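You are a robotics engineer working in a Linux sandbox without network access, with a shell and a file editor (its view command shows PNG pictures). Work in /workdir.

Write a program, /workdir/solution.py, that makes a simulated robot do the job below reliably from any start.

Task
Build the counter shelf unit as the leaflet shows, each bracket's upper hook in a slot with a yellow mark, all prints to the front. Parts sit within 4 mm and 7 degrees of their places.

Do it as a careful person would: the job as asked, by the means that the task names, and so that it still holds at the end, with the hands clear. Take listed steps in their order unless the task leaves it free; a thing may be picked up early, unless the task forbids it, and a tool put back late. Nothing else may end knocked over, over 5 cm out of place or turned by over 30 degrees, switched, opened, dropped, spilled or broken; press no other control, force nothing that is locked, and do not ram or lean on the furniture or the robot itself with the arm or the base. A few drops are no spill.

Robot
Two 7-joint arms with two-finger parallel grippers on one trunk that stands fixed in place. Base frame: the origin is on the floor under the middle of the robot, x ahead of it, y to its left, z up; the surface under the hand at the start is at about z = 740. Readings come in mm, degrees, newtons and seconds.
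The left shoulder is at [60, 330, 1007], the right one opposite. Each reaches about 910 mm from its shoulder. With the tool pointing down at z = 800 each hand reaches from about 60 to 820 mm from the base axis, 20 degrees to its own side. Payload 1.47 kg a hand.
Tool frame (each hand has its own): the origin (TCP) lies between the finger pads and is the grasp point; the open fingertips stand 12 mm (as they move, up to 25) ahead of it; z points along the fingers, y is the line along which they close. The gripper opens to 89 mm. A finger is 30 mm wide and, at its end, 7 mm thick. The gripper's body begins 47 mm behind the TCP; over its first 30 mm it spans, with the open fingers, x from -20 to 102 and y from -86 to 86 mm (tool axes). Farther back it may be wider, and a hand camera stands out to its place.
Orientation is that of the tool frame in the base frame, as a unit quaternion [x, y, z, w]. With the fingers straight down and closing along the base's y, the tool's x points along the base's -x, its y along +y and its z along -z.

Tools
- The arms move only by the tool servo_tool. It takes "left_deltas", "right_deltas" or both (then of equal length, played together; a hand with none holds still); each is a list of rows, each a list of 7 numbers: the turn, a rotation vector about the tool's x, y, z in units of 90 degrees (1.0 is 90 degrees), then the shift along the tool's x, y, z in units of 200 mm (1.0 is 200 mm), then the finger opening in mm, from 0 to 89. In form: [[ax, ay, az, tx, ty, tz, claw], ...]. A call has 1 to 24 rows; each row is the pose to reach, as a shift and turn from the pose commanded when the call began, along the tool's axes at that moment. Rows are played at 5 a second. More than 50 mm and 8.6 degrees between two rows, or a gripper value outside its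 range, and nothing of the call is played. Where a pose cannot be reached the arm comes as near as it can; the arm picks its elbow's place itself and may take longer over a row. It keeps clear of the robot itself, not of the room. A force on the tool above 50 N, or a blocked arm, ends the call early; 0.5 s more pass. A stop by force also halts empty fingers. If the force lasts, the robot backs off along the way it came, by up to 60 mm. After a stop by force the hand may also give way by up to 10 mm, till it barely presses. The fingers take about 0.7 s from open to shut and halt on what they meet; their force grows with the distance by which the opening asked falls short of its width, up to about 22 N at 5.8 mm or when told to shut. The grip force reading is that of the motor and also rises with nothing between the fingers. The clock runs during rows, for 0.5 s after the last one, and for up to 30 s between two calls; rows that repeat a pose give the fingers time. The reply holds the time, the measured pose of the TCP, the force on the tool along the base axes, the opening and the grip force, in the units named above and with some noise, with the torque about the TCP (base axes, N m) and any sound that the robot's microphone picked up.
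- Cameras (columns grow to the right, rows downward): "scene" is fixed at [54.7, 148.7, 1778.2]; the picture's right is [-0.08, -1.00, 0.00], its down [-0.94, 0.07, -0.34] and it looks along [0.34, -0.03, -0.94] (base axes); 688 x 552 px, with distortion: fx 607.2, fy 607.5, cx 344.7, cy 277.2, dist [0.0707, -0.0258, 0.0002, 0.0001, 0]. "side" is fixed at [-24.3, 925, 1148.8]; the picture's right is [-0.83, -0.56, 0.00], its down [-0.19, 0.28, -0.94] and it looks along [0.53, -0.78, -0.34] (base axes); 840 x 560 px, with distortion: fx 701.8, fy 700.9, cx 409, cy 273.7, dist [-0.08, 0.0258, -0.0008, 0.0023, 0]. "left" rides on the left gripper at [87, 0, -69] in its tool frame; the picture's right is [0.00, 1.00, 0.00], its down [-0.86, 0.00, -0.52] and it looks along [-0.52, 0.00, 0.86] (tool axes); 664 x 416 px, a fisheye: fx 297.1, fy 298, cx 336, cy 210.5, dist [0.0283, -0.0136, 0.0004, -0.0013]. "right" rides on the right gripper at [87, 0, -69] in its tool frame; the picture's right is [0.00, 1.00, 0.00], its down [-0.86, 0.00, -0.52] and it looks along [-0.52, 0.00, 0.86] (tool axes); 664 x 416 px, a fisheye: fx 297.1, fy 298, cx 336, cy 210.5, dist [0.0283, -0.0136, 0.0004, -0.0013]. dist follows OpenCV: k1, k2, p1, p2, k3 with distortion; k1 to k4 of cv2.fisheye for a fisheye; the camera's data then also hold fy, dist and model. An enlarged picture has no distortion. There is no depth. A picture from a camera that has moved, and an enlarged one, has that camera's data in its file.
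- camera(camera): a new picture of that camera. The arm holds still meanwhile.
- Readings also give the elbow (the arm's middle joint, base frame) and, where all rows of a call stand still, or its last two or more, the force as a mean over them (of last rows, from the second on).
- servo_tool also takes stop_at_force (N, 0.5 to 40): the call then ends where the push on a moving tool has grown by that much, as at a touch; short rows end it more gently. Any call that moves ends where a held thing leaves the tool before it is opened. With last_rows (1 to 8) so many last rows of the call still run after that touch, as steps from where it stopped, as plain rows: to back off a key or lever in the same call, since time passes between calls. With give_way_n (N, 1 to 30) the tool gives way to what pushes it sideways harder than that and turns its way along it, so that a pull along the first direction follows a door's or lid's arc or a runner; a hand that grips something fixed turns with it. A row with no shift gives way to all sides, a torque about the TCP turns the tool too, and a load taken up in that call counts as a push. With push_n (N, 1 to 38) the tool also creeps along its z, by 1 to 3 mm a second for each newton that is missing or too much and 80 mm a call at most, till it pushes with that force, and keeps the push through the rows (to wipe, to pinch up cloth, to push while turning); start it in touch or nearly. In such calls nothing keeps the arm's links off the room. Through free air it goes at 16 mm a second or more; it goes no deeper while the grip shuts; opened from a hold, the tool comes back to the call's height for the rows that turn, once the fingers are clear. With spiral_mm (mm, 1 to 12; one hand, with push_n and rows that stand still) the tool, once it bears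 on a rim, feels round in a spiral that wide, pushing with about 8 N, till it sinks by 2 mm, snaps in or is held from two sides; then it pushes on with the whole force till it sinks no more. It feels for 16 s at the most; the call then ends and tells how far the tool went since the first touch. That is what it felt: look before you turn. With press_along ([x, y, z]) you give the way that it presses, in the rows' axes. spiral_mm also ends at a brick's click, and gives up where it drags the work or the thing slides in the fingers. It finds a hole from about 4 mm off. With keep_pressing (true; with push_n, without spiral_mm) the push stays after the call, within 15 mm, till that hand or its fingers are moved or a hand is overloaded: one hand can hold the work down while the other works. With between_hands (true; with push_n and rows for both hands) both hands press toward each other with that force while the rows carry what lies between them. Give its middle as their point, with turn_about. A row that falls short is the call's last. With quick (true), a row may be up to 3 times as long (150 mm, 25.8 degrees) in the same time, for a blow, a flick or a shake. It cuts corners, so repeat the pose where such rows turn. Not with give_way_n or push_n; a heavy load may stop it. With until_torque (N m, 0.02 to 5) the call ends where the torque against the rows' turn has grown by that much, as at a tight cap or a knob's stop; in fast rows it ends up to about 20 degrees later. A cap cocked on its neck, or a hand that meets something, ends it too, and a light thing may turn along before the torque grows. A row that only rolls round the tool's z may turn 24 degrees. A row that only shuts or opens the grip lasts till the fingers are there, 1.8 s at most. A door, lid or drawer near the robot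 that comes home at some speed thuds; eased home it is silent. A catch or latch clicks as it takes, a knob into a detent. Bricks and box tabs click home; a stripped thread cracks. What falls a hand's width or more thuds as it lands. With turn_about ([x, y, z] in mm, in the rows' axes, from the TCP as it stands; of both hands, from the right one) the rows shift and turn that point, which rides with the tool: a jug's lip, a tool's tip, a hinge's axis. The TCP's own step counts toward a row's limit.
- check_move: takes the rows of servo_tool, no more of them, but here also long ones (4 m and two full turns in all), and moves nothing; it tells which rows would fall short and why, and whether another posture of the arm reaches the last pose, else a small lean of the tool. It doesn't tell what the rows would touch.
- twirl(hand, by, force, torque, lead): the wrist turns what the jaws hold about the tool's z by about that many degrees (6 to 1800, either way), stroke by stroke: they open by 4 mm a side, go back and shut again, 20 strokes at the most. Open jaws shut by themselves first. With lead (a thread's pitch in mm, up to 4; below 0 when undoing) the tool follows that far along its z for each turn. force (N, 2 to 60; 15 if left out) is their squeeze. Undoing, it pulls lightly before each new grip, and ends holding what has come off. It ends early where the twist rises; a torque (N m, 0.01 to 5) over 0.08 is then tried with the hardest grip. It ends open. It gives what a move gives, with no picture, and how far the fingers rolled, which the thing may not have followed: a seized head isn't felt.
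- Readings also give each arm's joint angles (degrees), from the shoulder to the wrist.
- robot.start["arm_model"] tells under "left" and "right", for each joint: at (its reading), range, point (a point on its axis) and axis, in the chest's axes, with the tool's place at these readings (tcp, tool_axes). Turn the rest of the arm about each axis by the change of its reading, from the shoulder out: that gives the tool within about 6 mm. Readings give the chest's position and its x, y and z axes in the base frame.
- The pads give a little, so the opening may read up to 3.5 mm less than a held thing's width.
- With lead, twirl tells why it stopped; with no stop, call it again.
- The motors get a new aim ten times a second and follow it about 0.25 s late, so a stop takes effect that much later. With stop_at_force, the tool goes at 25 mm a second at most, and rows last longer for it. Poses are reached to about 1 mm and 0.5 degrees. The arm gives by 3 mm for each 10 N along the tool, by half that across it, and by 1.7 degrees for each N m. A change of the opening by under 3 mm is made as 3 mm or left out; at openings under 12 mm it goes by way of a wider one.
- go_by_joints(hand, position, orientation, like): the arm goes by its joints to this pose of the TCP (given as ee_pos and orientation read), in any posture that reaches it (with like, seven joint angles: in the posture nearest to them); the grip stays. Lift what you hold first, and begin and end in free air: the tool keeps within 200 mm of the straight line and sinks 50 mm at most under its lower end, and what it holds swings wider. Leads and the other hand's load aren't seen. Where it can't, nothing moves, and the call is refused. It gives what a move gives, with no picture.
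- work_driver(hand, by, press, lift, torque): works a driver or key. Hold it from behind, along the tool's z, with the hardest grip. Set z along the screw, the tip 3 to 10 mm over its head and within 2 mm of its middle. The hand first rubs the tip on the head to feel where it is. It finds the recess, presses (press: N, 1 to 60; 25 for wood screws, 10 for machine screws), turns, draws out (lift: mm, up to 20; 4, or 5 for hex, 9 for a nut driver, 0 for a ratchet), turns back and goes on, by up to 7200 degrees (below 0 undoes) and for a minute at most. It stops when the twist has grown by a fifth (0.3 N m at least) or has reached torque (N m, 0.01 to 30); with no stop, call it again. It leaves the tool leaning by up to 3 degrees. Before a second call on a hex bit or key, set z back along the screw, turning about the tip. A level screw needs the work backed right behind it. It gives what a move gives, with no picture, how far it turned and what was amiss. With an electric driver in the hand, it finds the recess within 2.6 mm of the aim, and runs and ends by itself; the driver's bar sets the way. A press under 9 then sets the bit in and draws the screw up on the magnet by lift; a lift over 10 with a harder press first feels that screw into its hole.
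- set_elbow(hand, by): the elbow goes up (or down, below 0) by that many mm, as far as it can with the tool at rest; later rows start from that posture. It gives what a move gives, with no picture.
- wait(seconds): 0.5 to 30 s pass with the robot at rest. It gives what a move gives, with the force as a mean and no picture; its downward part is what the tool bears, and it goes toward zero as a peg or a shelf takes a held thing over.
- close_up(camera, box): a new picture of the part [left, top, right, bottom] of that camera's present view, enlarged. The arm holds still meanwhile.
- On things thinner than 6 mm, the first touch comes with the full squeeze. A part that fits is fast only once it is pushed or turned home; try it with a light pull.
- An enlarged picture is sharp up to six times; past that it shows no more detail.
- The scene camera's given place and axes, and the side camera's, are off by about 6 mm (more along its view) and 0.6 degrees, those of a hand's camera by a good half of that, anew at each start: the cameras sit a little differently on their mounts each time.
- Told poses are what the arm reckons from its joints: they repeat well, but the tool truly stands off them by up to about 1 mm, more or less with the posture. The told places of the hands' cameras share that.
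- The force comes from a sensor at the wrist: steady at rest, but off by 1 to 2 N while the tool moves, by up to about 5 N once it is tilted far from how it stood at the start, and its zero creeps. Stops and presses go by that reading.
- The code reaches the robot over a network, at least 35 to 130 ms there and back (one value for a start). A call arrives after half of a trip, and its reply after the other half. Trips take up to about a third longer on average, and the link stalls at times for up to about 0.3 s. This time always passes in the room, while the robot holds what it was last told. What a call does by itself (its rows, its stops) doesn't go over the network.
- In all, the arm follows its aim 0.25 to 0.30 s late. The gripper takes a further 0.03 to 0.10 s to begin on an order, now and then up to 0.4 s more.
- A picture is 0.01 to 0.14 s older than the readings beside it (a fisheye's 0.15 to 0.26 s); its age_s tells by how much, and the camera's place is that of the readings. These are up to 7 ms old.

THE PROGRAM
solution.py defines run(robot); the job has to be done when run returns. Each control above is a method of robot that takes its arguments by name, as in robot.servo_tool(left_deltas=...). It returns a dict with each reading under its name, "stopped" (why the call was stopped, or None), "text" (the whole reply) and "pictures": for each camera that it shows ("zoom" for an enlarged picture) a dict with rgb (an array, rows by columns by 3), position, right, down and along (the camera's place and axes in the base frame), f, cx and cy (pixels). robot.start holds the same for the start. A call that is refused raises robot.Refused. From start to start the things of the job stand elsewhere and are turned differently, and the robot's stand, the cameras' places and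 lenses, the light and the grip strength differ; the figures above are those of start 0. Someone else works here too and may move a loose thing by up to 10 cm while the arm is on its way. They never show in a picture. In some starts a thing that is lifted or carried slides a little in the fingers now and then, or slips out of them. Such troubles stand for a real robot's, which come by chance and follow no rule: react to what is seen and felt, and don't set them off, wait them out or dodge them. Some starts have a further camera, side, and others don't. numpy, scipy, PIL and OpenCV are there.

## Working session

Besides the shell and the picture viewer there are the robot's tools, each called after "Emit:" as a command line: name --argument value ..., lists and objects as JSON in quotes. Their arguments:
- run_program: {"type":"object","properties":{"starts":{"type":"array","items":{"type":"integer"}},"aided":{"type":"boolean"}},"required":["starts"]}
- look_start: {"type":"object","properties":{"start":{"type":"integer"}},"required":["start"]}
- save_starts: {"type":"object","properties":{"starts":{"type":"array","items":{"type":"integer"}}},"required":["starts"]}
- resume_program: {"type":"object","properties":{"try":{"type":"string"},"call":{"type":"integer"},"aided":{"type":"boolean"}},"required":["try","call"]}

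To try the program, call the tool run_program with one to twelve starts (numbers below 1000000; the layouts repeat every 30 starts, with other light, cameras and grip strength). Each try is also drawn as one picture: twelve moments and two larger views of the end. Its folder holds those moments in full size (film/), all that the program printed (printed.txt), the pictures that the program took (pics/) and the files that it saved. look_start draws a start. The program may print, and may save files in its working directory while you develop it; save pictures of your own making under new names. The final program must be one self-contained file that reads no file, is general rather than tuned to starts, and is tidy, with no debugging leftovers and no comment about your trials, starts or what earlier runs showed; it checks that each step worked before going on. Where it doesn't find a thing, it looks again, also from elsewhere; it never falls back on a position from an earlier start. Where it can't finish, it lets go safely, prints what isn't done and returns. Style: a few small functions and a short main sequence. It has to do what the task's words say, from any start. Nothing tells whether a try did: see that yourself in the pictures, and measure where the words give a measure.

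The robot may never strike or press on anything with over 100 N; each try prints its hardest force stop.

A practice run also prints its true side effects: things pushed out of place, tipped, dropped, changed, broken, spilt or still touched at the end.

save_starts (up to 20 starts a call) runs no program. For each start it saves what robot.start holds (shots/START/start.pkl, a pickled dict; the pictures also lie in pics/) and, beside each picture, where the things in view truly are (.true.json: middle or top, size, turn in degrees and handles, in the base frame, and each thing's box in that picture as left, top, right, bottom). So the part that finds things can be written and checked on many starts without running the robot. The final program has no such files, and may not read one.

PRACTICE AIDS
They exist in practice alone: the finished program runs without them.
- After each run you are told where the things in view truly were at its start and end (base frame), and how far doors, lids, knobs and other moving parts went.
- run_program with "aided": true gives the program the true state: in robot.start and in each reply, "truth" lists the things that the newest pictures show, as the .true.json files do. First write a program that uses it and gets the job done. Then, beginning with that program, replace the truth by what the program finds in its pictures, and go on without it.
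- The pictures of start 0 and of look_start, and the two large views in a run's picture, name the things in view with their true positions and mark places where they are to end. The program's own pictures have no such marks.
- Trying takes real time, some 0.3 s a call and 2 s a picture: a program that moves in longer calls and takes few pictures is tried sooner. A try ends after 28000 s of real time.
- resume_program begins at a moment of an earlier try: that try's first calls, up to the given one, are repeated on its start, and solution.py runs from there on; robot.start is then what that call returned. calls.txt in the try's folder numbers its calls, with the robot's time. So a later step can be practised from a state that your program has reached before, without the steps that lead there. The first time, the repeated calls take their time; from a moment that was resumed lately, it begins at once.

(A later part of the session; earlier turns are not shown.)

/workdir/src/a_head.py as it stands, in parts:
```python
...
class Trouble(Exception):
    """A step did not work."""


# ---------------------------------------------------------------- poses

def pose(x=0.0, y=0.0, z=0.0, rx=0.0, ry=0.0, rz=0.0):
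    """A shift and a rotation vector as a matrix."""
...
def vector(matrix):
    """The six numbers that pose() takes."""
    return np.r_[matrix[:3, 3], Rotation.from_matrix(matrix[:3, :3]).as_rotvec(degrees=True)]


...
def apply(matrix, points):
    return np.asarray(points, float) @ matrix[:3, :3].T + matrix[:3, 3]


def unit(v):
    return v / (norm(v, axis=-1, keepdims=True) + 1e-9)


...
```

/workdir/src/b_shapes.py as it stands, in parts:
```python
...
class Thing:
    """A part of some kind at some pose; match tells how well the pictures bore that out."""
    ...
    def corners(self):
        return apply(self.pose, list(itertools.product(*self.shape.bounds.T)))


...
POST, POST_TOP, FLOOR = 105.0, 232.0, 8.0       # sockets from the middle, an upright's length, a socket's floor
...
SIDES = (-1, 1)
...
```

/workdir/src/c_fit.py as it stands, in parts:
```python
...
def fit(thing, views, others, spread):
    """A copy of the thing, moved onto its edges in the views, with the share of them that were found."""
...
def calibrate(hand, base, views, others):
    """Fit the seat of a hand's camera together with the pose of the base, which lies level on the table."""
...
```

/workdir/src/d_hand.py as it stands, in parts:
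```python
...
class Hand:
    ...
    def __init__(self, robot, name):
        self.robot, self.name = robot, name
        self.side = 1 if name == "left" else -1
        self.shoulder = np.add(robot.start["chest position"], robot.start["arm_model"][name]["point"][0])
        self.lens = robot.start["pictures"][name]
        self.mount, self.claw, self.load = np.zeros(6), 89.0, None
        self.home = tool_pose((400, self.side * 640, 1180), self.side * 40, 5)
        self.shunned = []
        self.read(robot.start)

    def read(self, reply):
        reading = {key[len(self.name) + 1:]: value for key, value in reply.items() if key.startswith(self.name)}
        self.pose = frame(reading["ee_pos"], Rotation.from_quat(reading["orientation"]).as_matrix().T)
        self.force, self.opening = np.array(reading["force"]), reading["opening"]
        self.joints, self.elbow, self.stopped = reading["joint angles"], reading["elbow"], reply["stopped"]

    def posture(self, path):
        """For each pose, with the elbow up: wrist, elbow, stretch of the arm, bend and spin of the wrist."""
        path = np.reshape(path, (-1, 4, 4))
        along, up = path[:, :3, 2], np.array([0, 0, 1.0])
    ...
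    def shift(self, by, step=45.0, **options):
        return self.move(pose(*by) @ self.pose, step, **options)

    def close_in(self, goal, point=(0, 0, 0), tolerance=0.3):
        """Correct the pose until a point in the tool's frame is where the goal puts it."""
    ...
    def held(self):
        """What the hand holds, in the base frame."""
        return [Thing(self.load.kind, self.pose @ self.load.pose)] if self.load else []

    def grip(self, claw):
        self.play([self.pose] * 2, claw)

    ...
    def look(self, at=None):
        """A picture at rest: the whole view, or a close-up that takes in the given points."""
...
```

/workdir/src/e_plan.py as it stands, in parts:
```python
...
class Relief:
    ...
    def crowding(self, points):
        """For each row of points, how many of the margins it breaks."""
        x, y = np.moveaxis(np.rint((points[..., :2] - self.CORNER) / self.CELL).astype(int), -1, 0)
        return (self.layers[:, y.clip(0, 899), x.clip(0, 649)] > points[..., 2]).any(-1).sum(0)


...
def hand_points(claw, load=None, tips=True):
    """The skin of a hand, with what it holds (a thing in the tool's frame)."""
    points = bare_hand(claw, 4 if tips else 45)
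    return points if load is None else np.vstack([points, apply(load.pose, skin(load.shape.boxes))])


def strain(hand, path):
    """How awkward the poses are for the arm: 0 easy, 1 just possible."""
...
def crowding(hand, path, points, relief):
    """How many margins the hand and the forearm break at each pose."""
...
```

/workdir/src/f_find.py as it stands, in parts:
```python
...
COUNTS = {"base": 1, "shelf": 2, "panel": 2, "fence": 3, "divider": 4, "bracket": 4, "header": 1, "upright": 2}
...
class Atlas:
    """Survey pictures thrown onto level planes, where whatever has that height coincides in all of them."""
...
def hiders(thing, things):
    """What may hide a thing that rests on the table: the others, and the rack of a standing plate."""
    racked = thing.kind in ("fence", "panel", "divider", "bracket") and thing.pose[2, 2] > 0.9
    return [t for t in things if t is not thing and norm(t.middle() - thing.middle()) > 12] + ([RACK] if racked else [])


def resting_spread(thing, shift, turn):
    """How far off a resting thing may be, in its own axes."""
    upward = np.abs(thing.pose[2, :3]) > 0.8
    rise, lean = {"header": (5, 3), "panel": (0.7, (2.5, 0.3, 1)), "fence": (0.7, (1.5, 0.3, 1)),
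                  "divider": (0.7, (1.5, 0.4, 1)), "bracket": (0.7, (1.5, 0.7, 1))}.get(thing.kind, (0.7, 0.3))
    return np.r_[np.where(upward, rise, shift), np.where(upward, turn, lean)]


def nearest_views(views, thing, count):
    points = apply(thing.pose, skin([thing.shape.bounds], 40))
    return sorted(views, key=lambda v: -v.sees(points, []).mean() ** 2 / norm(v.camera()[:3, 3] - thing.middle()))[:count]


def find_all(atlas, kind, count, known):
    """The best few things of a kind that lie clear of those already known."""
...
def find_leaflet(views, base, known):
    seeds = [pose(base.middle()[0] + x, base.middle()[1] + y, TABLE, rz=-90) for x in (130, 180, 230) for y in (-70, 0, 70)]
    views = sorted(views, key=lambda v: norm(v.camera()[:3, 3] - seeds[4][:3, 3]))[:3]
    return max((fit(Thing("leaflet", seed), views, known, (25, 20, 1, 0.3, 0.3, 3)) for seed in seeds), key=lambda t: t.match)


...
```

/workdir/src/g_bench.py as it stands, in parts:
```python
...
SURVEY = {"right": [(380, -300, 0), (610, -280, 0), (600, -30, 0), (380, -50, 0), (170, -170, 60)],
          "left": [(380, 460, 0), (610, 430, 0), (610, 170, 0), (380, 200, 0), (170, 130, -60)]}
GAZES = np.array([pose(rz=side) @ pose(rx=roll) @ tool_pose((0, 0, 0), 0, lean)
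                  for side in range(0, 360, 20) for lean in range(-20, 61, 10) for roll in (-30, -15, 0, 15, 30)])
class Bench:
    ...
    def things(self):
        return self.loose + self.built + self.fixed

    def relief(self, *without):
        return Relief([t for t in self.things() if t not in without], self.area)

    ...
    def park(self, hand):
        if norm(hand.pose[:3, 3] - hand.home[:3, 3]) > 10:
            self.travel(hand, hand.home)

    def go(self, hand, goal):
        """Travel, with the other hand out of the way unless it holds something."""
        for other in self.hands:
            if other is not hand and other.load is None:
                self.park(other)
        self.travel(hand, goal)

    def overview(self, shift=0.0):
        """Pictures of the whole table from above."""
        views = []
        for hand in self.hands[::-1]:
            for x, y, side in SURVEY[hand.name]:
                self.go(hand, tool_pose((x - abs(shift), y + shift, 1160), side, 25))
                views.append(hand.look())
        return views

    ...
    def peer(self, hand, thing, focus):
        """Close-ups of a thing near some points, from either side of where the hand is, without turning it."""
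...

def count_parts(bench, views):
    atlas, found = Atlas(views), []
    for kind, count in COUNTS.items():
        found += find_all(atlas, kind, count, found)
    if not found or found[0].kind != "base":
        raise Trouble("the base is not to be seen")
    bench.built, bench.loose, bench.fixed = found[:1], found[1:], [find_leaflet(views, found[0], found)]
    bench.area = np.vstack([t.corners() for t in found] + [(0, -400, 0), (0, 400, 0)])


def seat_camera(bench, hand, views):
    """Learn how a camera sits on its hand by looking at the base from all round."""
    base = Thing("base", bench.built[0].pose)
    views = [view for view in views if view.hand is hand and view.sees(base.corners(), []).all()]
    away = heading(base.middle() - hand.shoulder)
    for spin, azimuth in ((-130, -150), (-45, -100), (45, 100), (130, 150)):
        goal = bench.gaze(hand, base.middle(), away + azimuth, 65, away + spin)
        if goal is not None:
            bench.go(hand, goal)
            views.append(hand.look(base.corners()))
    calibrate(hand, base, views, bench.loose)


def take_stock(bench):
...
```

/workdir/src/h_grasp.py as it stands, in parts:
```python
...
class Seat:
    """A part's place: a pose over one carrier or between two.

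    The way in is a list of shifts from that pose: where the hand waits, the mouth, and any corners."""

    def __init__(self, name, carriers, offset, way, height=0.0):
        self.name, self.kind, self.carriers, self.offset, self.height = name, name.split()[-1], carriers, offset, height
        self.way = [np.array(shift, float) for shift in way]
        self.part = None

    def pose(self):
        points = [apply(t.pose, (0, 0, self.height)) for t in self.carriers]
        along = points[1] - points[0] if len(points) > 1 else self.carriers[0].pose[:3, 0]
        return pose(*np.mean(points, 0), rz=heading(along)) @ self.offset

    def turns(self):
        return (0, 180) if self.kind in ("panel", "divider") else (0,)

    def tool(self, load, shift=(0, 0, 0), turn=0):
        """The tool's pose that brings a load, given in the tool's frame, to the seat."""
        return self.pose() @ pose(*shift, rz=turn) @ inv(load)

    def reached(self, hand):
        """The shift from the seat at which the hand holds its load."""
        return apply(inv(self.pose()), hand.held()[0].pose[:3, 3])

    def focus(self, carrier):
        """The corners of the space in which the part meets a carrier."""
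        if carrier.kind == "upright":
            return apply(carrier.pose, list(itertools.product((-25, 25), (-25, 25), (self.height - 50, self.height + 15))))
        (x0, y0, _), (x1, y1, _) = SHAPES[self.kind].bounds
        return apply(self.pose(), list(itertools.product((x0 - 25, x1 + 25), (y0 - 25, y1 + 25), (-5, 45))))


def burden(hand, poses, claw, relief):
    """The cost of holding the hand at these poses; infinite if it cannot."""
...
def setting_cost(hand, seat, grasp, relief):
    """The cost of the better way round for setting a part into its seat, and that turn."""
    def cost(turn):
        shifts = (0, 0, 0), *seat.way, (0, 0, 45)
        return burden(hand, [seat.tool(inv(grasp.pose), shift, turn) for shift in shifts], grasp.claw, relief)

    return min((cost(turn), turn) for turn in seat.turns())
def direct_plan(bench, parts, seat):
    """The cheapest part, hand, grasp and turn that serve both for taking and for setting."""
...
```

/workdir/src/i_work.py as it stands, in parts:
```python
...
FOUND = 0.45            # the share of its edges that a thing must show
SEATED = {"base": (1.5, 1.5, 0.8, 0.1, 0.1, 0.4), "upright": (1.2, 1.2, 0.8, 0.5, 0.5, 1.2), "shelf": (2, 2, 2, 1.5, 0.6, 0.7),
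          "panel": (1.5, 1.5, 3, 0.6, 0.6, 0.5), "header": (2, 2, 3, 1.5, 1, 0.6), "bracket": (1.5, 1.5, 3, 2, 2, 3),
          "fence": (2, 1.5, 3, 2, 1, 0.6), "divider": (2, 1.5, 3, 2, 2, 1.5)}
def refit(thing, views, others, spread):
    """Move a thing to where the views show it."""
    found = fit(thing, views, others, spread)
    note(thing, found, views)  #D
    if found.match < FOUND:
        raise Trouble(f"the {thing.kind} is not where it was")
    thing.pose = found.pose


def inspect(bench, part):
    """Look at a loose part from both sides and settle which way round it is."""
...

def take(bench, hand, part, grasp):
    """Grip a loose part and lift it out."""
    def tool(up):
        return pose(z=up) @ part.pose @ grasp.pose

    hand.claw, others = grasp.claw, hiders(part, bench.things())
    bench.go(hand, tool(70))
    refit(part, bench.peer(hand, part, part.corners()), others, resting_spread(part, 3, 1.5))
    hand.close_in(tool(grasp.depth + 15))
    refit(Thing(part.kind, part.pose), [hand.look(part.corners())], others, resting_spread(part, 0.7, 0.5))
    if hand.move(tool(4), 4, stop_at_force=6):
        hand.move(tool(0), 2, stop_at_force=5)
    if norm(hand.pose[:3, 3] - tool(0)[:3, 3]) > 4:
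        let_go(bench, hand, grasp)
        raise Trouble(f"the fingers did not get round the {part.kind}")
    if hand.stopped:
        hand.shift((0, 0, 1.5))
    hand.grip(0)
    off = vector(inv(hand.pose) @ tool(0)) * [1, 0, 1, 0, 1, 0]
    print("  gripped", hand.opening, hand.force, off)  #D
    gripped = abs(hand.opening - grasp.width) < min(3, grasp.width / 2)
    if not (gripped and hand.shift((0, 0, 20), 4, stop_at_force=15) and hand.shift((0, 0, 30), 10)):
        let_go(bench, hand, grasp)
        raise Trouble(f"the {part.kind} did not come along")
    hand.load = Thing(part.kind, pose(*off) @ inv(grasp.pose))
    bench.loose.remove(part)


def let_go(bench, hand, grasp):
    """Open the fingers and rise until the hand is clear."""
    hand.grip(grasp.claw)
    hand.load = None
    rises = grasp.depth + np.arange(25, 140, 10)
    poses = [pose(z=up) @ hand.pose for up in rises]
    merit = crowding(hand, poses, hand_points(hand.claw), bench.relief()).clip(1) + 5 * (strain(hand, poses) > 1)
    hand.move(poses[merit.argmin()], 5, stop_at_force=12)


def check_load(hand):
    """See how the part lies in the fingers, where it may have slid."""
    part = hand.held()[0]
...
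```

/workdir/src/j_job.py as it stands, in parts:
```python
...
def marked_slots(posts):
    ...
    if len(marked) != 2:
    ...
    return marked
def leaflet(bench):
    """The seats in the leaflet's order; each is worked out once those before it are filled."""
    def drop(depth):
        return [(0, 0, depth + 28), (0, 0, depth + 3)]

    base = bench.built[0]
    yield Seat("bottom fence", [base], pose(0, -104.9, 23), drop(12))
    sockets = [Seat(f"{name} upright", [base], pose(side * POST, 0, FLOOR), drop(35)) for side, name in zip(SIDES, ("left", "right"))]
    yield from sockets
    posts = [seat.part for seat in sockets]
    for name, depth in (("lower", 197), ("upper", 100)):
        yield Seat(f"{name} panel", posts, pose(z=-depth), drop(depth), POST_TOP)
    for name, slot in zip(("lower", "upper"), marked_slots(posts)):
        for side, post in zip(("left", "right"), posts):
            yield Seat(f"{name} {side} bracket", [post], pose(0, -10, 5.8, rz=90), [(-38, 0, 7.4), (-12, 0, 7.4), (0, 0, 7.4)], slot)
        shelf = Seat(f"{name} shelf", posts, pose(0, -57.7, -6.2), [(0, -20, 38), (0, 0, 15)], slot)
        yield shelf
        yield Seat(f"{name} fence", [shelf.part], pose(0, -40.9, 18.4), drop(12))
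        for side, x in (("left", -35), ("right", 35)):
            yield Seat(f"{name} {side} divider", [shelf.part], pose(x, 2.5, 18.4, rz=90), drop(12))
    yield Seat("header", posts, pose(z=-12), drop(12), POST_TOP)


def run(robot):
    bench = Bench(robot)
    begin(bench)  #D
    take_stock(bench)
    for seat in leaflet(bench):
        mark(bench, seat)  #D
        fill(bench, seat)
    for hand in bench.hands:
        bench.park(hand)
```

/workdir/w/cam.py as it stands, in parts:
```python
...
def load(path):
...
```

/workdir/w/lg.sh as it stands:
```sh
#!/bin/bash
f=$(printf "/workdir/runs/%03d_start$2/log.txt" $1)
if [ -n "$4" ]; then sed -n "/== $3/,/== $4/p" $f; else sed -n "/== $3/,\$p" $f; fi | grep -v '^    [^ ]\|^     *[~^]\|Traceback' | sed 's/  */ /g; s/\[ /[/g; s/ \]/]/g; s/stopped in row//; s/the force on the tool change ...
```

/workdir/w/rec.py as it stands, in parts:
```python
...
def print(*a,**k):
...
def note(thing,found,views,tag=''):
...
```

```bash
cd /workdir
ls runs/022_start19 runs/022_start19/film; echo; w/lg.sh 22 2 "lower panel"; echo; w/lg.sh 22 5 "lower left bracket"; echo; w/lg.sh 22 12 "lower left bracket"
```

```text
runs/022_start19:
calls.txt
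film
film.png
fits.pkl
log.txt
pics
printed.txt
solution.py
state_bottom_fence.pkl
state_header.pkl
state_left_upright.pkl
state_lower_fence.pkl
state_lower_left_bracket.pkl
state_lower_left_divider.pkl
state_lower_panel.pkl
state_lower_right_bracket.pkl
state_lower_right_divider.pkl
state_lower_shelf.pkl
state_right_upright.pkl
state_upper_fence.pkl
state_upper_left_bracket.pkl
state_upper_left_divider.pkl
state_upper_panel.pkl
state_upper_right_bracket.pkl
state_upper_right_divider.pkl
state_upper_shelf.pkl
truth.pkl
views.pkl

runs/022_start19/film:
00_0s.png
01_40s.png
02_126s.png
03_219s.png
04_306s.png
05_474s.png
06_654s.png
07_994s.png
08_1163s.png
09_1361s.png
10_1673s.png
11_1879s.png

== lower panel call 250 t 417.0 cpu 146
 plan left 4.5 [48.4 -0. 95.5 0. 165. 0.] 180
 fit panel 0.72 [-1.51 0.83 -0.33 0.77 -0.03 -0.35] v [48, 49]
 fit panel 0.79 [-0. -0.09 0.05 0.14 0. 0.06] v [50]
 gripped 3.2 [0.9 -1.1 0.1] [0.06 0. -0.05 0. -0.06 -0.]
 fit upright 0.73 [-0.67 -0.38 -0.6 -0.13 0.3 0.54] v [51, 52]
 fit upright 0.70 [0.13 0.43 -0.28 0.04 -0. -0.11] v [53, 54]
 fit held panel 0.69 [0. -0.02 -2.92 0.15 -0.08 0.03] v [55]
 at [-0.83 -0.04 209.88]
 at [-0.44 0.42 207.37]
 at [-0.14 0.53 204.67]
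 at [0.48 -0.2 200.88]
 at [0.38 -0.2 200.88]
 [302] stop:  7 (left hand): F
 felt [0. 0. -4.] at [0.13 0.22 196.11] [0.6 -1.4 0.6]
 fit upright 0.74 [-1.02 0.17 -0.4 0.05 0.17 0.08] v [56, 57]
 fit upright 0.72 [0.33 0.26 0.16 0.03 -0.06 -0.15] v [58, 59]
 fit held panel 0.71 [0. -0.02 -2.68 0.1 -0.07 -0.04] v [60]
 at [0.2 -0.16 209.7]
 at [-0. -0.07 207.1]
 at [0.1 -0.02 204.8]
 at [0.08 0.58 201.8]
 at [0.09 0.23 200.]
 [329] stop:  7 (left hand): F
 felt [0. 0. -4.] at [0.26 -0.03 195.83] [0.3 -1.1 0.8]
 fit upright 0.73 [0.47 -0.36 0.17 -0.07 -0.08 -0.01] v [61, 62]
 fit upright 0.70 [-0.74 -0.55 -0.44 -0.04 0.07 -0.15] v [63, 64]
 fit held panel 0.77 [0.01 -0.1 0.46 0.39 -0. -0.03] v [65]
 at [0.19 0.61 210.07]
 at [0.29 0.47 206.67]
 at [0.02 -0.54 204.27]
 at [0.42 -0.33 202.07]
 at [0.71 -0.12 200.37]
 [359] stop:  7 (left hand): F
 felt [0. 0. -4.] at [0.28 -0.01 195.7] [0.3 -1.3 1.3]
  1284, in run
  1242, in run
  1200, in fill
  1165, in put
<run_path>.Trouble: the lower panel does not go in

calls 361 sim 542.1 real 822 cpu 154

== lower left bracket call 426 t 661.1 cpu 162
 inspect bracket [(0.73, 0.0), (0.34, 0.0)]
 fit bracket 0.74 [-0.03 0.02 0.08 0.09 -0.05 0.02] v [75, 76]
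 plan right 2.1 [-62.62 -0. 11.48 0. 145. 0.] 0
 fit bracket 0.76 [-0.39 -0.25 -0.38 0.02 -0.2 0.18] v [77, 78]
 fit bracket 0.83 [-0.03 0.25 -0.11 0.19 -0.08 0.1] v [79]
 gripped 2.7 [0.5 -0.8 1.4] [-0.11 0. 0.04 0. 0.29 0.]
 fit upright 0.70 [0.68 -0.1 -0.01 0.06 -0.22 -0.] v [80, 81]
 fit held bracket 0.71 [0.02 0.11 -0. 0.01 0.09 -0.17] v [82]
 at [-22.81 0.3 6.9]
 at [-18.8 0.38 7.5]
 at [-17.02 -0.27 6.8]
 at [-13.52 -0.28 7.]
 at [-11.82 -0.33 7.3]
 felt [0. 0. 7.4] at [-0.31 -0.17 6.8] [0.3 -0.7 0.1]
 [484] stop:  5 (right hand): F
 felt [0. 0. -4.] at [-0.38 0.23 6.51] [0.3 -0.3 1.2]
 fit upright 0.72 [0.07 0.44 -0.13 -0.06 -0.07 0.07] v [83, 84]
 fit held bracket 0.70 [0. 0.11 0.26 0.01 0.03 -0.15] v [85]
 at [-22.35 -0.29 7.25]
 at [-18.54 -0.18 7.45]
 at [-16.85 -0.43 6.95]
 at [-14.42 0.57 6.85]
 at [-11.43 0.17 7.95]
 felt [0. 0. 7.4] at [-0.85 0.07 7.63] [-0.1 -0.6 -0.2]
 [510] stop:  5 (right hand): F
 felt [0. 0. -4.] at [-1.11 -0.02 6.47] [0.5 -0.2 0.8]
 fit upright 0.71 [-0.12 -0.19 0.21 0.05 0.08 -0.03] v [86, 87]
 fit held bracket 0.71 [0.03 0.12 -0.05 0. 0.03 -0.17] v [88]
 at [-22.43 -0.01 7.01]
 at [-18.33 -0.13 7.31]
 at [-16.82 0.32 7.31]
 at [-14.32 0.05 7.21]
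 at [-12.43 -0.11 7.01]
 felt [0. 0. 7.4] at [-0.53 0.52 7.45] [-0.6 -0.6 0.1]
 [534] stop:  5 (right hand): F
 felt [0. 0. -4.] at [-0.51 0.42 6.37] [0.2 -0.3 0.6]
  1284, in run
  1242, in run
  1200, in fill
  1165, in put
<run_path>.Trouble: the lower left bracket does not go in

calls 537 sim 808.0 real 1055 cpu 165

== lower left bracket call 393 t 613.4 cpu 161
 inspect bracket [(0.74, 0.0), (0.37, 0.0)]
 fit bracket 0.74 [-0.03 0. 0.05 0.16 -0.02 0.01] v [71, 72]
 inspect bracket [(0.75, 0.0), (0.34, 0.0)]
 fit bracket 0.75 [-0.01 0. 0.02 0.11 0.01 0.01] v [73, 74]
 plan right 1.2 [-54.6 -0. 10.5 0. 165. 0.] 0
 fit bracket 0.76 [0.16 -0.5 0.12 0.05 -0.08 0.06] v [75, 76]
 fit bracket 0.78 [-0.02 -0.01 -0. 0.04 -0.12 0.04] v [77]
 gripped 2.7 [0.5 -0.1 0.5] [-0.34 0. -0.06 -0. 0.23 0.]
 fit upright 0.74 [-0.35 -0.2 0.23 0.02 0.18 -0.25] v [78, 79]
 fit held bracket 0.80 [-0.05 -0.09 -0.1 -0.01 -0.13 0.14] v [80]
 at [-22.33 0.29 7.72]
 at [-18.93 0.36 7.82]
 at [-17.03 -0.05 6.02]
 at [-13.44 -0.48 6.42]
 at [-12.14 -0.49 7.62]
 felt [0. 0. 7.4] at [-0.14 -0.18 7.42] [0.2 -0.1 0.]
 [461] stop:  10 (right hand): F
 felt [0. 0. -4.] at [0.09 0.52 -0.17] [-0.1 -0.8 1.7]
 fit bracket 0.75 [-0.9 0.32 -0.25 0.06 -0.95 0.02] v [81, 82]
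 seated [-0.9 0.32 -0.25 0.06 -0.95 0.02]
== lower right bracket call 470 t 741.1 cpu 166
 plan right 1.3 [-54.6 -0. 10.5 0. 165. 0.] 0
 fit bracket 0.76 [-0.06 -0.66 -0. 0.25 -0.21 0.2] v [83, 84]
 fit bracket 0.79 [-0.03 -0.3 -0.01 -0.14 -0.12 -0.02] v [85]
 gripped 2.7 [0.2 -0.4 0.8] [0.48 -0. 0.73 -0. 0.55 0.]
 fit upright 0.75 [0.93 0.95 0.06 0.04 -0.08 0.34] v [86, 87]
 fit held bracket 0.84 [-0.01 -0.04 -0.09 -0.01 -0.03 0.14] v [88]
 at [-22.36 -0.53 7.47]
 at [-18.75 0.1 7.07]
 at [-17.13 0.02 7.1]
 at [-13.76 -0.06 7.57]
 at [-12.06 -0.18 7.67]
 felt [0. 0. 7.4] at [0.15 0.29 7.17] [-0.6 -0.1 -0.1]
 [518] stop:  4 (right hand): F
 felt [0. 0. -4.] at [0.08 0.79 6.7] [-0.2 -0.3 0.7]
 fit upright 0.76 [-0.11 0.01 -0.19 0.09 0.04 0.11] v [89, 90]
 fit held bracket 0.81 [-0.04 -0.14 -0.04 -0.03 -0.11 0.27] v [91]
 at [-22.46 -0.17 7.65]
 at [-19.14 -0.11 7.25]
 at [-16.43 0.66 8.15]
 at [-14.14 -0.07 7.55]
 at [-11.56 -0.01 6.75]
 felt [0. 0. 7.4] at [-0.25 0.15 7.15] [0.6 -0.5 -0.1]
 [544] stop:  4 (right hand): F
 felt [0. 0. -4.] at [-0.1 0.54 6.58] [0.1 -0.3 0.7]
 fit upright 0.75 [-0.05 -0. 0.15 0.03 0.05 -0.08] v [92, 93]
 fit held bracket 0.83 [-0.03 -0.04 -0.13 -0.01 -0.08 0.14] v [94]
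 at [-22.08 0.01 7.51]
 at [-18.59 -0.73 7.81]
 at [-16.28 -0.06 7.71]
 at [-14.88 -0.07 7.41]
 at [-11.38 -0.41 7.11]
 felt [0. 0. 7.4] at [-0.48 -0.13 7.51] [0.5 -0.4 0.1]
 [571] stop:  4 (right hand): F
 felt [0. 0. -4.] at [-0.23 0.1 6.34] [0.7 -0.1 0.6]
  1284, in run
  1242, in run
  1200, in fill
  1165, in put
<run_path>.Trouble: the lower right bracket does not go in

calls 574 sim 859.6 real 1089 cpu 169
```

```bash
cd /workdir && grep -h "stop:" runs/0*/log.txt runs/0*/printed.txt 2>/dev/null | grep -v "force on the tool changed" | cut -c1-200 | sort | uniq -c | head; grep -l "left the tool" runs/*/*.txt; grep -n "left the" -B6 -A4 runs/01[6-9]_start2/calls.txt runs/020_start2/calls.txt | cut -c1-220 | head -30; head -5 runs/022_start2/calls.txt | cut -c1-250; grep -h "fit held" runs/01[89]*/log.txt runs/02*/log.txt | awk '{print $3,$4,$5,$6,$7,$8,$9,$10,$11}' | sort | head -100 | awk '{printf "%s; ", $0} END {print ""}' | cut -c1-5000
```

```text
      1    [97] stop: stopped in row 6 (left hand): the held thing left the tool; the commanded pose is now the 
runs/009_start2/printed.txt
runs/018_start2/printed.txt
1 1.2 s servo_tool
2 2.4 s servo_tool
3 7.3 s servo_tool
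4 12.8 s servo_tool
5 14.6 s servo_tool
bracket 0.70 [ 0. 0.11 0.26 0.01 0.03 -0.15]; bracket 0.71 [ 0.02 0.11 -0. 0.01 0.09 -0.17]; bracket 0.71 [ 0.03 0.12 -0.05 0. 0.03 -0.17]; bracket 0.73 [-0.01 0.41 -0.7 0.24 0.29 -0.11] v; bracket 0.74 [ 0.17 0.04 0.19 -0. 0.22 -0.07]; bracket 0.74 [-0.14 -0.07 -0.11 -0.01 -0.13 0.15] v; bracket 0.77 [-0.07 -0.06 0.89 -0.01 -0.07 0.06] v; bracket 0.80 [-0.04 0.04 -0.3 -0.01 -0.05 0.07] v; bracket 0.80 [-0.05 -0.09 -0.1 -0.01 -0.13 0.14] v; bracket 0.81 [-0.04 -0.14 -0.04 -0.03 -0.11 0.27] v; bracket 0.83 [-0.03 -0.04 -0.13 -0.01 -0.08 0.14] v; bracket 0.84 [-0.01 -0.04 -0.09 -0.01 -0.03 0.14] v; bracket 0.84 [-0.04 -0.01 0.36 -0.01 -0.11 0.11] v; divider 0.67 [-0.07 0.09 -0.87 -0.1 -0.07 0.13] v; divider 0.70 [-0.11 -0.01 -0.12 -0.02 0. -0.02] v; divider 0.74 [-0.1 -0.11 0.62 0.09 0.01 0.11] v; divider 0.75 [-0.07 0.03 0. -0.01 -0.22 -0. ]; fence 0.54 [ 0.15 0.23 -0.58 -0.27 0.11 0.29]; fence 0.62 [ 0.21 0.18 3.26 -0.12 -0. 0.19]; fence 0.68 [ 0.1 0.08 0.6 -0.11 0.07 0.07]; fence 0.70 [-0.06 0.21 -0.93 -0.25 0.08 0.14] v; fence 0.71 [ 0.09 0.38 0.39 -0.31 -0.1 0.04]; fence 0.71 [ 0.35 0.13 0.45 -0.15 0.01 -0.07]; fence 0.72 [ 0.26 0.1 2.44 -0.04 0.05 0.02]; fence 0.73 [ 0.02 0.05 -0.1 -0.04 -0.04 0.11]; fence 0.74 [ 0.08 0.2 -0.7 -0.24 -0.04 0.17]; fence 0.76 [ 0.02 0.12 0.01 -0.06 -0.07 0.03]; fence 0.76 [ 0.04 -0.13 -0.33 0.15 -0.06 0.14]; fence 0.76 [ 0.07 0.16 -0.11 -0.18 0.02 0.09]; fence 0.77 [ 0.27 0.06 -0.36 -0.11 -0.03 -0.03]; fence 0.78 [-0.12 0.12 -0.18 -0.14 -0.07 0.05] v; fence 0.79 [-0. 0.01 0.26 0.01 -0.02 -0. ]; header 0.67 [ 0.52 0.01 -2.46 -0.08 0.2 0.02]; panel 0.69 [ 0. -0.02 -2.92 0.15 -0.08 0.03]; panel 0.71 [ 0. -0.02 -2.68 0.1 -0.07 -0.04]; panel 0.74 [ 0.04 0.06 0.35 -0.19 0.04 0.17]; panel 0.75 [ 0.01 0.06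 0.21 -0.21 0.04 0.01]; panel 0.77 [ 0.01 -0.1 0.46 0.39 -0. -0.03]; panel 0.78 [-0.11 0.2 -0.29 -0.36 -0.15 0. ]; panel 0.81 [ 0.06 0.03 0.51 -0.25 0.07 0.02]; panel 0.82 [ 0.01 -0.05 0.38 0.2 0.04 0.13]; panel 0.82 [-0.03 -0.1 -1.29 0.05 0.08 0.07] v; panel 0.84 [ 0.06 0.06 0.02 -0.2 0.08 0.09]; panel 0.85 [ 0. -0.08 -0.43 0.3 -0.01 0.12]; panel 0.86 [ 0.02 0.1 -0.2 -0.08 0.02 0.03]; panel 0.86 [ 0.03 -0.08 -0.44 0.29 0.06 -0.02]; panel 0.86 [ 0.1 -0.07 -0.28 0.08 0.15 0.1; panel 0.88 [ 0.06 -0.04 -0.36 0.17 0.1 -0.01]; panel 0.89 [ 0.08 0.07 -0.32 -0.26 0.03 0.08]; panel 0.89 [ 0.12 0.07 -0.03 -0.28 0.17 0.03]; panel 0.90 [ 0.02 0.05 -0.11 -0.18 0.04 0.03]; shelf 0.58 [-0.47 -0.04 0.24 0.17 -0.01 0.06] v; shelf 0.69 [-0.04 -0.02 0.05 0.14 0.21 0.17] v; upright 0.47 [-0.05 0.05 0.58 -0.24 0.06 0.07] v; upright 0.47 [-0.13 0.09 0.56 -0.23 0.08 0.09] v; upright 0.52 [ 0.2 0.14 -0.63 -0.04 0.04 0.12]; upright 0.53 [ 0.09 0.15 -0.02 -0.21 -0.17 0.13]; upright 0.55 [ 0.19 -0.06 -0.95 0.34 0.2 0.06]; upright 0.56 [-0.09 -0.15 -0.52 0.14 0.12 0.08] v; upright 0.57 [-0.04 -0.1 -0.17 0.04 0.14 0.05] v; upright 0.58 [ 0.32 0.11 0.08 -0.03 0.2 0.07]; upright 0.58 [ 0.33 0.08 -0.1 -0.06 0.09 0.05]; upright 0.58 [-0.02 -0.08 -0.24 0.1 0.09 0.07] v; upright 0.59 [ 0.2 -0.15 -0.79 0.07 0.2 0.09]; upright 0.60 [ 0.12 -0.12 0.17 -0.1 -0.23 -0.05]; upright 0.62 [ 0.35 -0. 0.38 -0.11 -0.09 0.01]; upright 0.63 [ 0.19 -0.1 -0.63 -0.13 -0.18 -0.03]; upright 0.63 [ 0.32 0.14 -0.45 -0.09 -0.23 0.11]; upright 0.64 [ 0.1 0.19 -0.21 0.03 0.12 0.2; upright 0.64 [-0.07 0.07 -0.29 0.04 -0.24 0.02] v; upright 0.64 [-0.13 0.09 -1.35 0.18 -0.18 0.09] v; upright 0.65 [ 0.05 0.19 -1.35 0.16 0.25 -0.11]; upright 0.65 [ 0.16 0.18 0.04 0.05 0.1 -0.14]; upright 0.65 [-0.07 0.01 -1.13 -0.11 -0.14 0.07] v; upright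 0.66 [ 0.03 -0.1 -0.7 -0.09 -0.22 -0.09]; upright 0.68 [ 0.02 0.1 0.28 -0.09 -0.12 0.07]; upright 0.68 [-0.21 -0.05 -0.69 -0.05 -0.21 -0.04] v; upright 0.69 [ 0.02 -0.15 -1.12 -0.09 0.23 0.12]; upright 0.69 [ 0.03 0.23 -0.09 0.04 0.05 0.21]; upright 0.72 [ 0.06 -0.04 -0.81 0.19 -0.09 -0.04]; upright 0.72 [-0.05 0.02 -0.39 0.08 0. -0.02] v; 
```

```bash
cd /workdir && grep -n "left the" -B6 -A5 runs/018_start2/printed.txt | cut -c1-260; echo ----; grep -n "left the" -B4 -A3 runs/009_start2/printed.txt | cut -c1-300; grep -i "slid\|slip" -r runs/*/printed.txt | cut -c1-200 | head
```

```text
3-  inspect fence [(0.82, -0.28), (0.82, 0.27)]
4-  fit  fence 0.82 [ 0.   -0.06  0.02 -0.11 -0.   -0.  ] v [18, 19]
5- plan left 0.4 [  2.22   0.    44.2  179.83   0.    -7.85] 0
6-  fit  fence 0.89 [ 0.01 -0.04 -0.01  0.13 -0.    0.03] v [20]
7-  fit  fence 0.86 [ 0.02  0.11 -0.03 -0.07 -0.   -0.02] v [21]
8-  gripped 2.9 [ 0.3 -0.2  0.1] [ 0.34 -0.    0.65 -0.   -0.3   0.  ]
9:   [97] stop: stopped in row 6 (left hand): the held thing left the tool; the commanded pose is now the 
10-calls 97 sim 215.4 real 285 cpu 84
11-Traceback (most recent call last):
12-  File "<frozen runpy>", line 203, in _run_module_as_main
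13-  File "<frozen runpy>", line 88, in _run_code
----
39-left joints allow a turn about the tool's z of: [140.0, -290.0]
40-chest position: [-0.0, -0.0, 1007.1]
41-chest axes: [[1.0, 0.0, 0.0], [0.0, 1.0, 0.0], [0.0, 0.0, 1.0]]
42-left t 51.4 at [536.4 203.9 784.7] err [-0.59  1.59  0.3 ] [-0.16  0.   -0.22] F [-4.7, 0.2, 2.5] o 16.0 j [8.8, 20.9, 6.0, 123.0, -3.6, 36.4, -74.4]
43:STOP stopped in row 8 (left hand): the held thing left the tool; the commanded pose is now the measured one
44-left t 53.4 at [540.1 203.9 842. ] err [-0.72 -2.11 -2.  ] [ 0.41  0.07 -0.06] F [-0.2, 0.1, 0.2] o 0.0 j [8.1, 14.4, 6.8, 121.1, -2.5, 44.2, -75.5]
45-time: 53.4
46-left_ee_pos: [540.1, 203.9, 842.0]
--
63-right_elbow: [-122.0, -404.0, 1230.0]
64-left joints allow a turn about the tool's z of: [140.0, -260.0]
65-chest position: [-0.1, -0.1, 1007.1]
66-chest axes: [[1.0, 0.0, 0.0], [0.0, 1.0, 0.0001], [0.0, -0.0001, 1.0]]
67:stopped in row 8 (left hand): the held thing left the tool; the commanded pose is now the measured one
68-left t 56.0 at [ 468.   205.7 1049.8] err [-0.    0.01  0.2 ] [-0.   -0.16 -0.06] F [-0.1, -0.2, 0.1] o 0.0 j [8.4, -10.3, 7.9, 114.3, 1.3, 76.0, -76.1]
69-left t 58.4 at [ 380.2  310.  1049.4] err [-0.05 -0.19  0.6 ] [ 0.11  0.23 -0.05] F [0.3, -0.2, 0.1] o 0.0 j [6.5, -31.2, -2.4, 132.0, -1.1, 79.1, -100.3]
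70-time: 58.4
```

```bash
cd /workdir && cp -r src src_022 && python3 - <<'E'
import re
def sub(path, old, new, count=1):
    s=open(path).read(); assert old in s, (path, old[:60]); open(path,'w').write(s.replace(old,new,count))

sub('src/a_head.py','''    """A step did not work."""
''','''    """A step did not work."""


class Lost(Trouble):
    """A thing is not where it was thought to be."""
''')

# ---- hand
sub('src/d_hand.py','''        self.mount, self.claw, self.load = np.zeros(6), 89.0, None
''','''        self.mount, self.claw, self.load, self.grasp = np.zeros(6), 89.0, None, None
''')
sub('src/d_hand.py','''        self.joints, self.elbow, self.stopped = reading["joint angles"], reading["elbow"], reply["stopped"]
''','''        self.joints, self.elbow, self.stopped = reading["joint angles"], reading["elbow"], reply["stopped"]
        if self.load and (self.opening < self.grasp.width / 2 or "left the tool" in (self.stopped or "")):
            kind, self.load = self.load.kind, None
            raise Lost(f"the {kind} slipped from the fingers")
''')

# ---- seats
sub('src/h_grasp.py','''    The way in is a list of shifts from that pose: where the hand waits, the mouth, and any corners."""

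    def __init__(self, name, carriers, offset, way, height=0.0):
        self.name, self.kind, self.carriers, self.offset, self.height = name, name.split()[-1], carriers, offset, height
        self.way = [np.array(shift, float) for shift in way]
        self.part = None
''','''    The way in lists x, y, z and cant from that pose: where the hand waits, the mouth, any corners, and home.
    A part that stops less than doubt over its place is taken to be home."""

    def __init__(self, name, carriers, offset, way, height=0.0, doubt=4.0):
        self.name, self.kind, self.carriers, self.offset, self.height = name, name.split()[-1], carriers, offset, height
        self.way, self.doubt, self.part = np.array(way, float), doubt, None
''')
sub('src/h_grasp.py','''    def tool(self, load, shift=(0, 0, 0), turn=0):
        """The tool's pose that brings a load, given in the tool's frame, to the seat."""
        return self.pose() @ pose(*shift, rz=turn) @ inv(load)

    def reached(self, hand):
        """The shift from the seat at which the hand holds its load."""
        return apply(inv(self.pose()), hand.held()[0].pose[:3, 3])
''','''    def tool(self, load, stop, turn):
        """The tool's pose that brings a load, given in the tool's frame, to a stop on the way."""
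        return self.pose() @ pose(*stop[:3], ry=stop[3]) @ pose(rz=turn) @ inv(load)

    def reached(self, hand):
        """The shift from the seat at which the hand holds its load."""
        return apply(inv(self.pose()), hand.held()[0].pose[:3, 3])

    def nudge(self, hand, by, step, force):
        """Shift the load along the seat's axes; False if it meets something."""
        return hand.shift(self.pose()[:3, :3] @ by, step, stop_at_force=force)
''')
sub('src/h_grasp.py','''        shifts = (0, 0, 0), *seat.way, (0, 0, 45)
        return burden(hand, [seat.tool(inv(grasp.pose), shift, turn) for shift in shifts], grasp.claw, relief)
''','''        stops = (0, 0, 0, 0), *seat.way[:-1], (0, 0, 45, 0)
        return burden(hand, [seat.tool(inv(grasp.pose), stop, turn) for stop in stops], grasp.claw, relief)
''')

s=open('src/i_work.py').read()
a=s.index('def take(')
s=s[:a].replace('raise Trouble(f"the {thing.kind} is not where it was")','raise Lost(f"the {thing.kind} is not where it was")')+'''def take(bench, hand, part, grasp):
    """Grip a loose part and lift it out."""
    def tool(up):
        return pose(z=up) @ part.pose @ grasp.pose

    hand.claw, hand.grasp, others = grasp.claw, grasp, hiders(part, bench.things())
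    bench.go(hand, tool(70))
    refit(part, bench.peer(hand, part, part.corners()), others, resting_spread(part, 3, 1.5))
    hand.close_in(tool(grasp.depth + 15))
    refit(Thing(part.kind, part.pose), [hand.look(part.corners())], others, resting_spread(part, 0.7, 0.5))
    if hand.move(tool(4), 4, stop_at_force=6):
        hand.move(tool(0), 2, stop_at_force=5)
    if norm(hand.pose[:3, 3] - tool(0)[:3, 3]) > 4:
        let_go(bench, hand)
        raise Trouble(f"the fingers did not get round the {part.kind}")
    if hand.stopped:
        hand.shift((0, 0, 1.5))
    hand.grip(0)
    off = vector(inv(hand.pose) @ tool(0)) * [1, 0, 1, 0, 1, 0]
    print("  gripped", hand.opening, hand.force, off)  #D
    if abs(hand.opening - grasp.width) > min(3, grasp.width / 2):
        let_go(bench, hand)
        raise Lost(f"the {part.kind} is not between the fingers")
    bench.loose.remove(part)
    hand.load, part.pose = part, pose(*off) @ inv(grasp.pose)
    if not (hand.shift((0, 0, 20), 4, stop_at_force=15) and hand.shift((0, 0, 30), 10)):
        let_go(bench, hand)
        raise Lost(f"the {part.kind} did not come along")


def let_go(bench, hand):
    """Open the fingers and rise until the hand is clear."""
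    hand.load = None
    hand.grip(hand.grasp.claw)
    poses = [pose(z=hand.grasp.depth + up) @ hand.pose for up in range(25, 140, 10)]
    merit = crowding(hand, poses, hand_points(hand.claw), bench.relief()).clip(1) + 5 * (strain(hand, poses) > 1)
    hand.move(poses[merit.argmin()], 5, stop_at_force=12)


def check_load(hand):
    """See how the part lies in the fingers, where it may have slid."""
    part = hand.held()[0]
    view = hand.look(part.corners())
    view.blocks = view.blocks[:1]
    still, slid = (fit(part, [view], [], spread) for spread in ((0.6, 0.2, 0.8, 0.3, 0.3, 0.3), (1.0, 0.2, 6, 0.3, 2, 0.3)))
    note(part, still, [view], "held")  #D
    note(part, slid, [view], "slid")  #D
    if slid.match > still.match + 0.08:
        hand.load.pose = inv(hand.pose) @ slid.pose


def line_up(hand, seat, turn):
    """Close in on the mouth of a seat in short steps, each of which takes out some of the sideways error."""
    mouth, out = seat.way[1, :3], unit(seat.way[0, :3] - seat.way[1, :3])
    hand.close_in(seat.tool(hand.load.pose, seat.way[1] + np.r_[14 * out, 0], turn), hand.load.pose[:3, 3])
    for gap in (10, 7, 4.5, 2, 0):
        off = mouth + gap * out - seat.reached(hand)
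        if not seat.nudge(hand, 0.45 * off + 0.55 * (off @ out) * out, 1.5, 4):
            break
    print("   at", seat.reached(hand))  #D


def advance(hand, seat, way, stop, doubt):
    """Bring the load along a way to within doubt of a stop.  Where it meets a rim, tap round for the gap."""
    def left():
        return (stop - seat.reached(hand)) @ way

    across, least, taps = np.linalg.svd(way[None])[2][1:], np.inf, 0
    while taps < 14:
        if seat.nudge(hand, way * min(left(), 12), 1.0, 4) and left() > 1.5:
            seat.nudge(hand, way * left(), 4 if left() > 40 else 1.5, 7)
        print("  felt", stop, "at", seat.reached(hand), hand.force)  #D
        if left() < doubt:
            return True
        if left() < least - 2.5:
            least, middle, taps = left(), seat.reached(hand), 0
        taps += 1
        aside = 0.75 * taps ** 0.5 * np.array([np.cos(2.4 * taps), np.sin(2.4 * taps)])
        seat.nudge(hand, -2 * way, 2, 7)
        seat.nudge(hand, (aside + across @ (middle - seat.reached(hand))) @ across, 2, 5)
    return False


def feel_in(hand, seat):
    """Follow the seat's way in by touch; whether the part got home.  If not, it is drawn out again."""
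    trail = [hand.pose]
    for last, stop in zip(seat.way[1:], seat.way[2:]):
        if stop[3] != last[3]:
            pivot = seat.pose() @ pose(*seat.reached(hand))
            hand.move(pivot @ pose(ry=stop[3] - last[3]) @ inv(pivot) @ hand.pose, stop_at_force=7)
        if not advance(hand, seat, unit(stop[:3] - last[:3]), stop[:3], seat.doubt - min(stop[2], 0)):
            for earlier in trail[::-1]:
                hand.move(earlier, 4, stop_at_force=15)
            return False
        trail.append(hand.pose)
    return True


def put(bench, hand, seat):
    """Set what the hand holds into its seat."""
    turn = setting_cost(hand, seat, hand.grasp, bench.relief())[1]
    bench.go(hand, seat.tool(hand.load.pose, seat.way[0], turn))
    for carrier in seat.carriers:
        refit(carrier, bench.peer(hand, carrier, seat.focus(carrier)), hiders(carrier, bench.things()), SEATED[carrier.kind])
    hand.close_in(seat.tool(hand.load.pose, seat.way[0], turn), tolerance=1.5)
    check_load(hand)
    line_up(hand, seat, turn)
    if not feel_in(hand, seat):
        hand.move(seat.tool(hand.load.pose, seat.way[0], turn), 10)
        raise Trouble(f"the {seat.name} does not go in")
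    part, part.pose = hand.load, seat.pose()
    bench.built.append(part)
    let_go(bench, hand)
    verify(bench, hand, seat, part)


def verify(bench, hand, seat, part):
    """Look at a part that was set.  If it is not home, it counts as loose again."""
    views, others = bench.peer(hand, part, part.corners()), hiders(part, bench.things())
    found = max((fit(part, views, others, np.multiply(SEATED[part.kind], k)) for k in (1, 3)), key=lambda t: t.match)
    note(part, found, views, "seated")  #D
    off, part.pose = vector(inv(part.pose) @ found.pose), found.pose
    if found.match > FOUND and norm(off[:3]) < 4 and norm(off[3:]) < 5:
        seat.part = part
        return
    bench.loose.append(bench.built.pop())
    raise (Trouble if found.match > FOUND else Lost)(f"the {seat.name} is not in its place")


def fetch(bench, seat):
    """Get a part for the seat into a hand, looked over and held so that it can be set."""
    while True:
        cost, *plan = direct_plan(bench, [t for t in bench.loose if t.kind == seat.kind], seat)
        if cost == np.inf:
            raise Lost(f"no {seat.kind} is within reach")
        part, hand, grasp, _ = plan
        if part.inspected or seat.kind in ("panel", "divider"):
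            break
        inspect(bench, part)
    print(" plan", hand.name, round(cost, 1), vector(grasp.pose))  #D
    take(bench, hand, part, grasp)


def fill(bench, seat):
    """Fill a seat; after any trouble, try again, with a new look round if something has gone astray."""
    astray = False
    for attempt in range(6):
        try:
            if astray:
                count_parts(bench, bench.overview(35 * (attempt % 3 - 1)))
                print([(t.kind[:3], round(t.match, 2), t.middle().round()) for t in bench.things()])  #D
            if not bench.holder():
                fetch(bench, seat)
            return put(bench, bench.holder(), seat)
        except Trouble as trouble:
            print(f"{seat.name}: {trouble}")
            astray = isinstance(trouble, Lost)
    raise Trouble(f"the {seat.name} could not be set")
'''
open('src/i_work.py','w').write(s)

sub('src/g_bench.py','''    def relief(self, *without):''','''    def holder(self):
        return next((hand for hand in self.hands if hand.load), None)

    def relief(self, *without):''')
sub('src/g_bench.py','''        """Travel, with the other hand out of the way unless it holds something."""
        for other in self.hands:
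            if other is not hand and other.load is None:
                self.park(other)
''','''        """Travel, with the other hand out of the way."""
        self.park(self.other(hand))
''')
sub('src/g_bench.py','''    def holder(self):''','''    def other(self, hand):
        return self.hands[hand is self.hands[0]]

    def holder(self):''')
sub('src/g_bench.py','''        for hand in self.hands[::-1]:
            for x, y, side in SURVEY[hand.name]:
''','''        for hand in self.hands[::-1]:
            for x, y, side in SURVEY[hand.name] if not hand.load else ():
''')
s=open('src/g_bench.py').read()
a=s.index('def count_parts('); b=s.index('def seat_camera(')
s=s[:a]+'''def find_base(bench, atlas):
    """Find the base, and with it whatever has been built on it."""
    if bench.built:
        base = bench.built[0]
        found = fit(base, nearest_views(atlas.views, base, 5), bench.built[1:], resting_spread(base, 4, 2))
        if found.match > FOUND and norm(found.middle() - base.middle()) < 4:
            return
    for found in find_all(atlas, "base", 1, []):
        bench.built = bench.built or [found]
        move = found.pose @ inv(bench.built[0].pose)
        for thing in bench.built:
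            thing.pose = move @ thing.pose
    if not bench.built:
        raise Lost("the base is not to be seen")


def count_parts(bench, views):
    """Find the parts that are neither built in nor held."""
    atlas, found = Atlas(views), []
    find_base(bench, atlas)
    for kind, count in COUNTS.items():
        count -= sum(t.kind == kind for t in bench.built + [hand.load for hand in bench.hands if hand.load])
        found += find_all(atlas, kind, count, bench.built + found) if count else []
    bench.loose = found
    if len(bench.built) == 1:
        bench.fixed = [find_leaflet(views, bench.built[0], bench.built + found)]
    bench.area = np.vstack([t.corners() for t in bench.built + found] + [bench.area if len(bench.built) > 1 else NEAR_EDGE])


'''+s[b:]
s=s.replace('''GAZES = np.array(''','''NEAR_EDGE = np.array([(0, -400, 0), (0, 400, 0)])
GAZES = np.array(''')
s=s.replace('''    calibrate(hand, base, views, bench.loose)
''','''    calibrate(hand, base, views, bench.loose)
    bench.built[0].pose = base.pose
''')
open('src/g_bench.py','w').write(s)

s=open('src/j_job.py').read()
a=s.index('    def drop(depth)'); b=s.index('def run(')
s=s[:a]+'''    def drop(depth):
        return [(0, 0, depth + 28, 0), (0, 0, depth + 3, 0), (0, 0, -4, 0)]

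    base = bench.built[0]
    yield Seat("bottom fence", [base], pose(0, -104.9, 23), drop(12), doubt=10)
    sockets = [Seat(f"{name} upright", [base], pose(side * POST, 0, FLOOR), drop(35), doubt=15)
               for side, name in zip(SIDES, ("left", "right"))]
    yield from sockets
    posts = [seat.part for seat in sockets]
    for name, depth in (("lower", 197), ("upper", 100)):
        way = [(0, 0, depth + up, 1.6) for up in (30, 6, -20)] + [(0, 0, -4, 0)]
        yield Seat(f"{name} panel", posts, pose(z=-depth), way, POST_TOP, doubt=14)
    for name, slot in zip(("lower", "upper"), marked_slots(posts)):
        for side, post in zip(("left", "right"), posts):
            way = [(-38, 0, 7.4, 0), (-12, 0, 7.4, 0), (1.2, 0, 7.4, 0), (1.2, 0, -4, 0)]
            yield Seat(f"{name} {side} bracket", [post], pose(0, -10, 5.8, rz=90), way, slot)
        shelf = Seat(f"{name} shelf", posts, pose(0, -57.7, -6.2), [(0, -20, 38, 0), (0, 0, 15, 0), (0, 0, -4, 0)], slot)
        yield shelf
        yield Seat(f"{name} fence", [shelf.part], pose(0, -40.9, 17.4), drop(13), doubt=10)
        for side, x in (("left", -35), ("right", 35)):
            yield Seat(f"{name} {side} divider", [shelf.part], pose(x, 2.5, 18, rz=90), drop(12), doubt=10)
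    yield Seat("header", posts, pose(z=-12), drop(12), POST_TOP, doubt=10)


'''+s[b:]
open('src/j_job.py','w').write(s)
E
./b.sh dev; cat w/st.py w/plan30.py
```

```text
1354 solution.py
__name__='x'
exec(open('/workdir/w/vf.py').read())
class Rb: pass
def state(run,s,name):
    r=Rb(); r.start=pickle.load(open(f'/workdir/shots/{s%30}/start.pkl','rb')); b=Bench(r)
    d=pickle.load(open(f'/workdir/runs/{run:03d}_start{s}/state_{name}.pkl','rb'))
    def mk(L):
        out=[]
        for k,p,i,m in L:
            t=Thing(k,p); t.inspected,t.marks=i,m; out.append(t)
        return out
    b.loose,b.built,b.fixed,b.area=mk(d['loose']),mk(d['built']),mk(d['fixed']),d['area']
    for h,(m,c) in zip(b.hands,d['hands']): h.mount,h.claw=m,c
    it=leaflet(b)
    for t in b.built[1:]+[None]:
        seat=next(it); seat.part=t
    return b,seat
exec(open('/workdir/w/dev.py').read()); exec(open('/workdir/w/aid.py').read())
import time
class Rb: pass
def marked_slots(p): return 104,192
def make(s):
    r=Rb(); r.start=pickle.load(open(f'/workdir/shots/{s}/start.pkl','rb')); b=Bench(r)
    T=[thing_of(t) for t in layout_truth(s)]
    f=[t for t in T if t.kind=='fence'][0]; T+=[Thing('fence',f.pose@pose(y=d)) for d in (-43,43)]
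    b.built=[t for t in T if t.kind=='base']; b.loose=[t for t in T if t.kind!='base']; m=b.built[0].middle()
    x=max(m[0]+150,max(t.corners()[:,0].max() for t in T if abs(t.middle()[1]-m[1])<230)+10)
    b.fixed=[Thing('leaflet',pose(x,m[1],740,rz=-90))]; b.area=np.vstack([t.corners() for t in T]+[[(0,-400,0),(0,400,0)]]); return b
if __name__=='__main__':
  for s in map(int,sys.argv[1].split(',')):
    b=make(s); line=''; t0=time.time()
    for seat in leaflet(b):
        parts=[t for t in b.loose if t.kind==seat.kind]
        if parts:
            p=direct_plan(b,parts,seat)
            if p[0]<np.inf: line+=' %s%s%.0f'%(seat.kind[0],p[2].name[0].upper(),p[0]); b.loose.remove(p[1])
            else:
                r=b.relief(); line+=' [%s set %s]'%(seat.name,['%.0f'%min(setting_cost(h,seat,g,r)[0] for g in grasps_from_above(seat.kind)) for h in b.hands]); b.loose.remove(parts[0])
        else:
            r=b.relief(); line+=' hdr%s'%(['%.0f'%min(setting_cost(h,seat,g,r)[0] for g in grasps_from_above(seat.kind)) for h in b.hands])
        seat.part=Thing(seat.kind,seat.pose()); b.built.append(seat.part)
    print(s,'%d'%heading(b.built[0].pose[:2,0]),line,'%.0fs'%(time.time()-t0),flush=True)
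```

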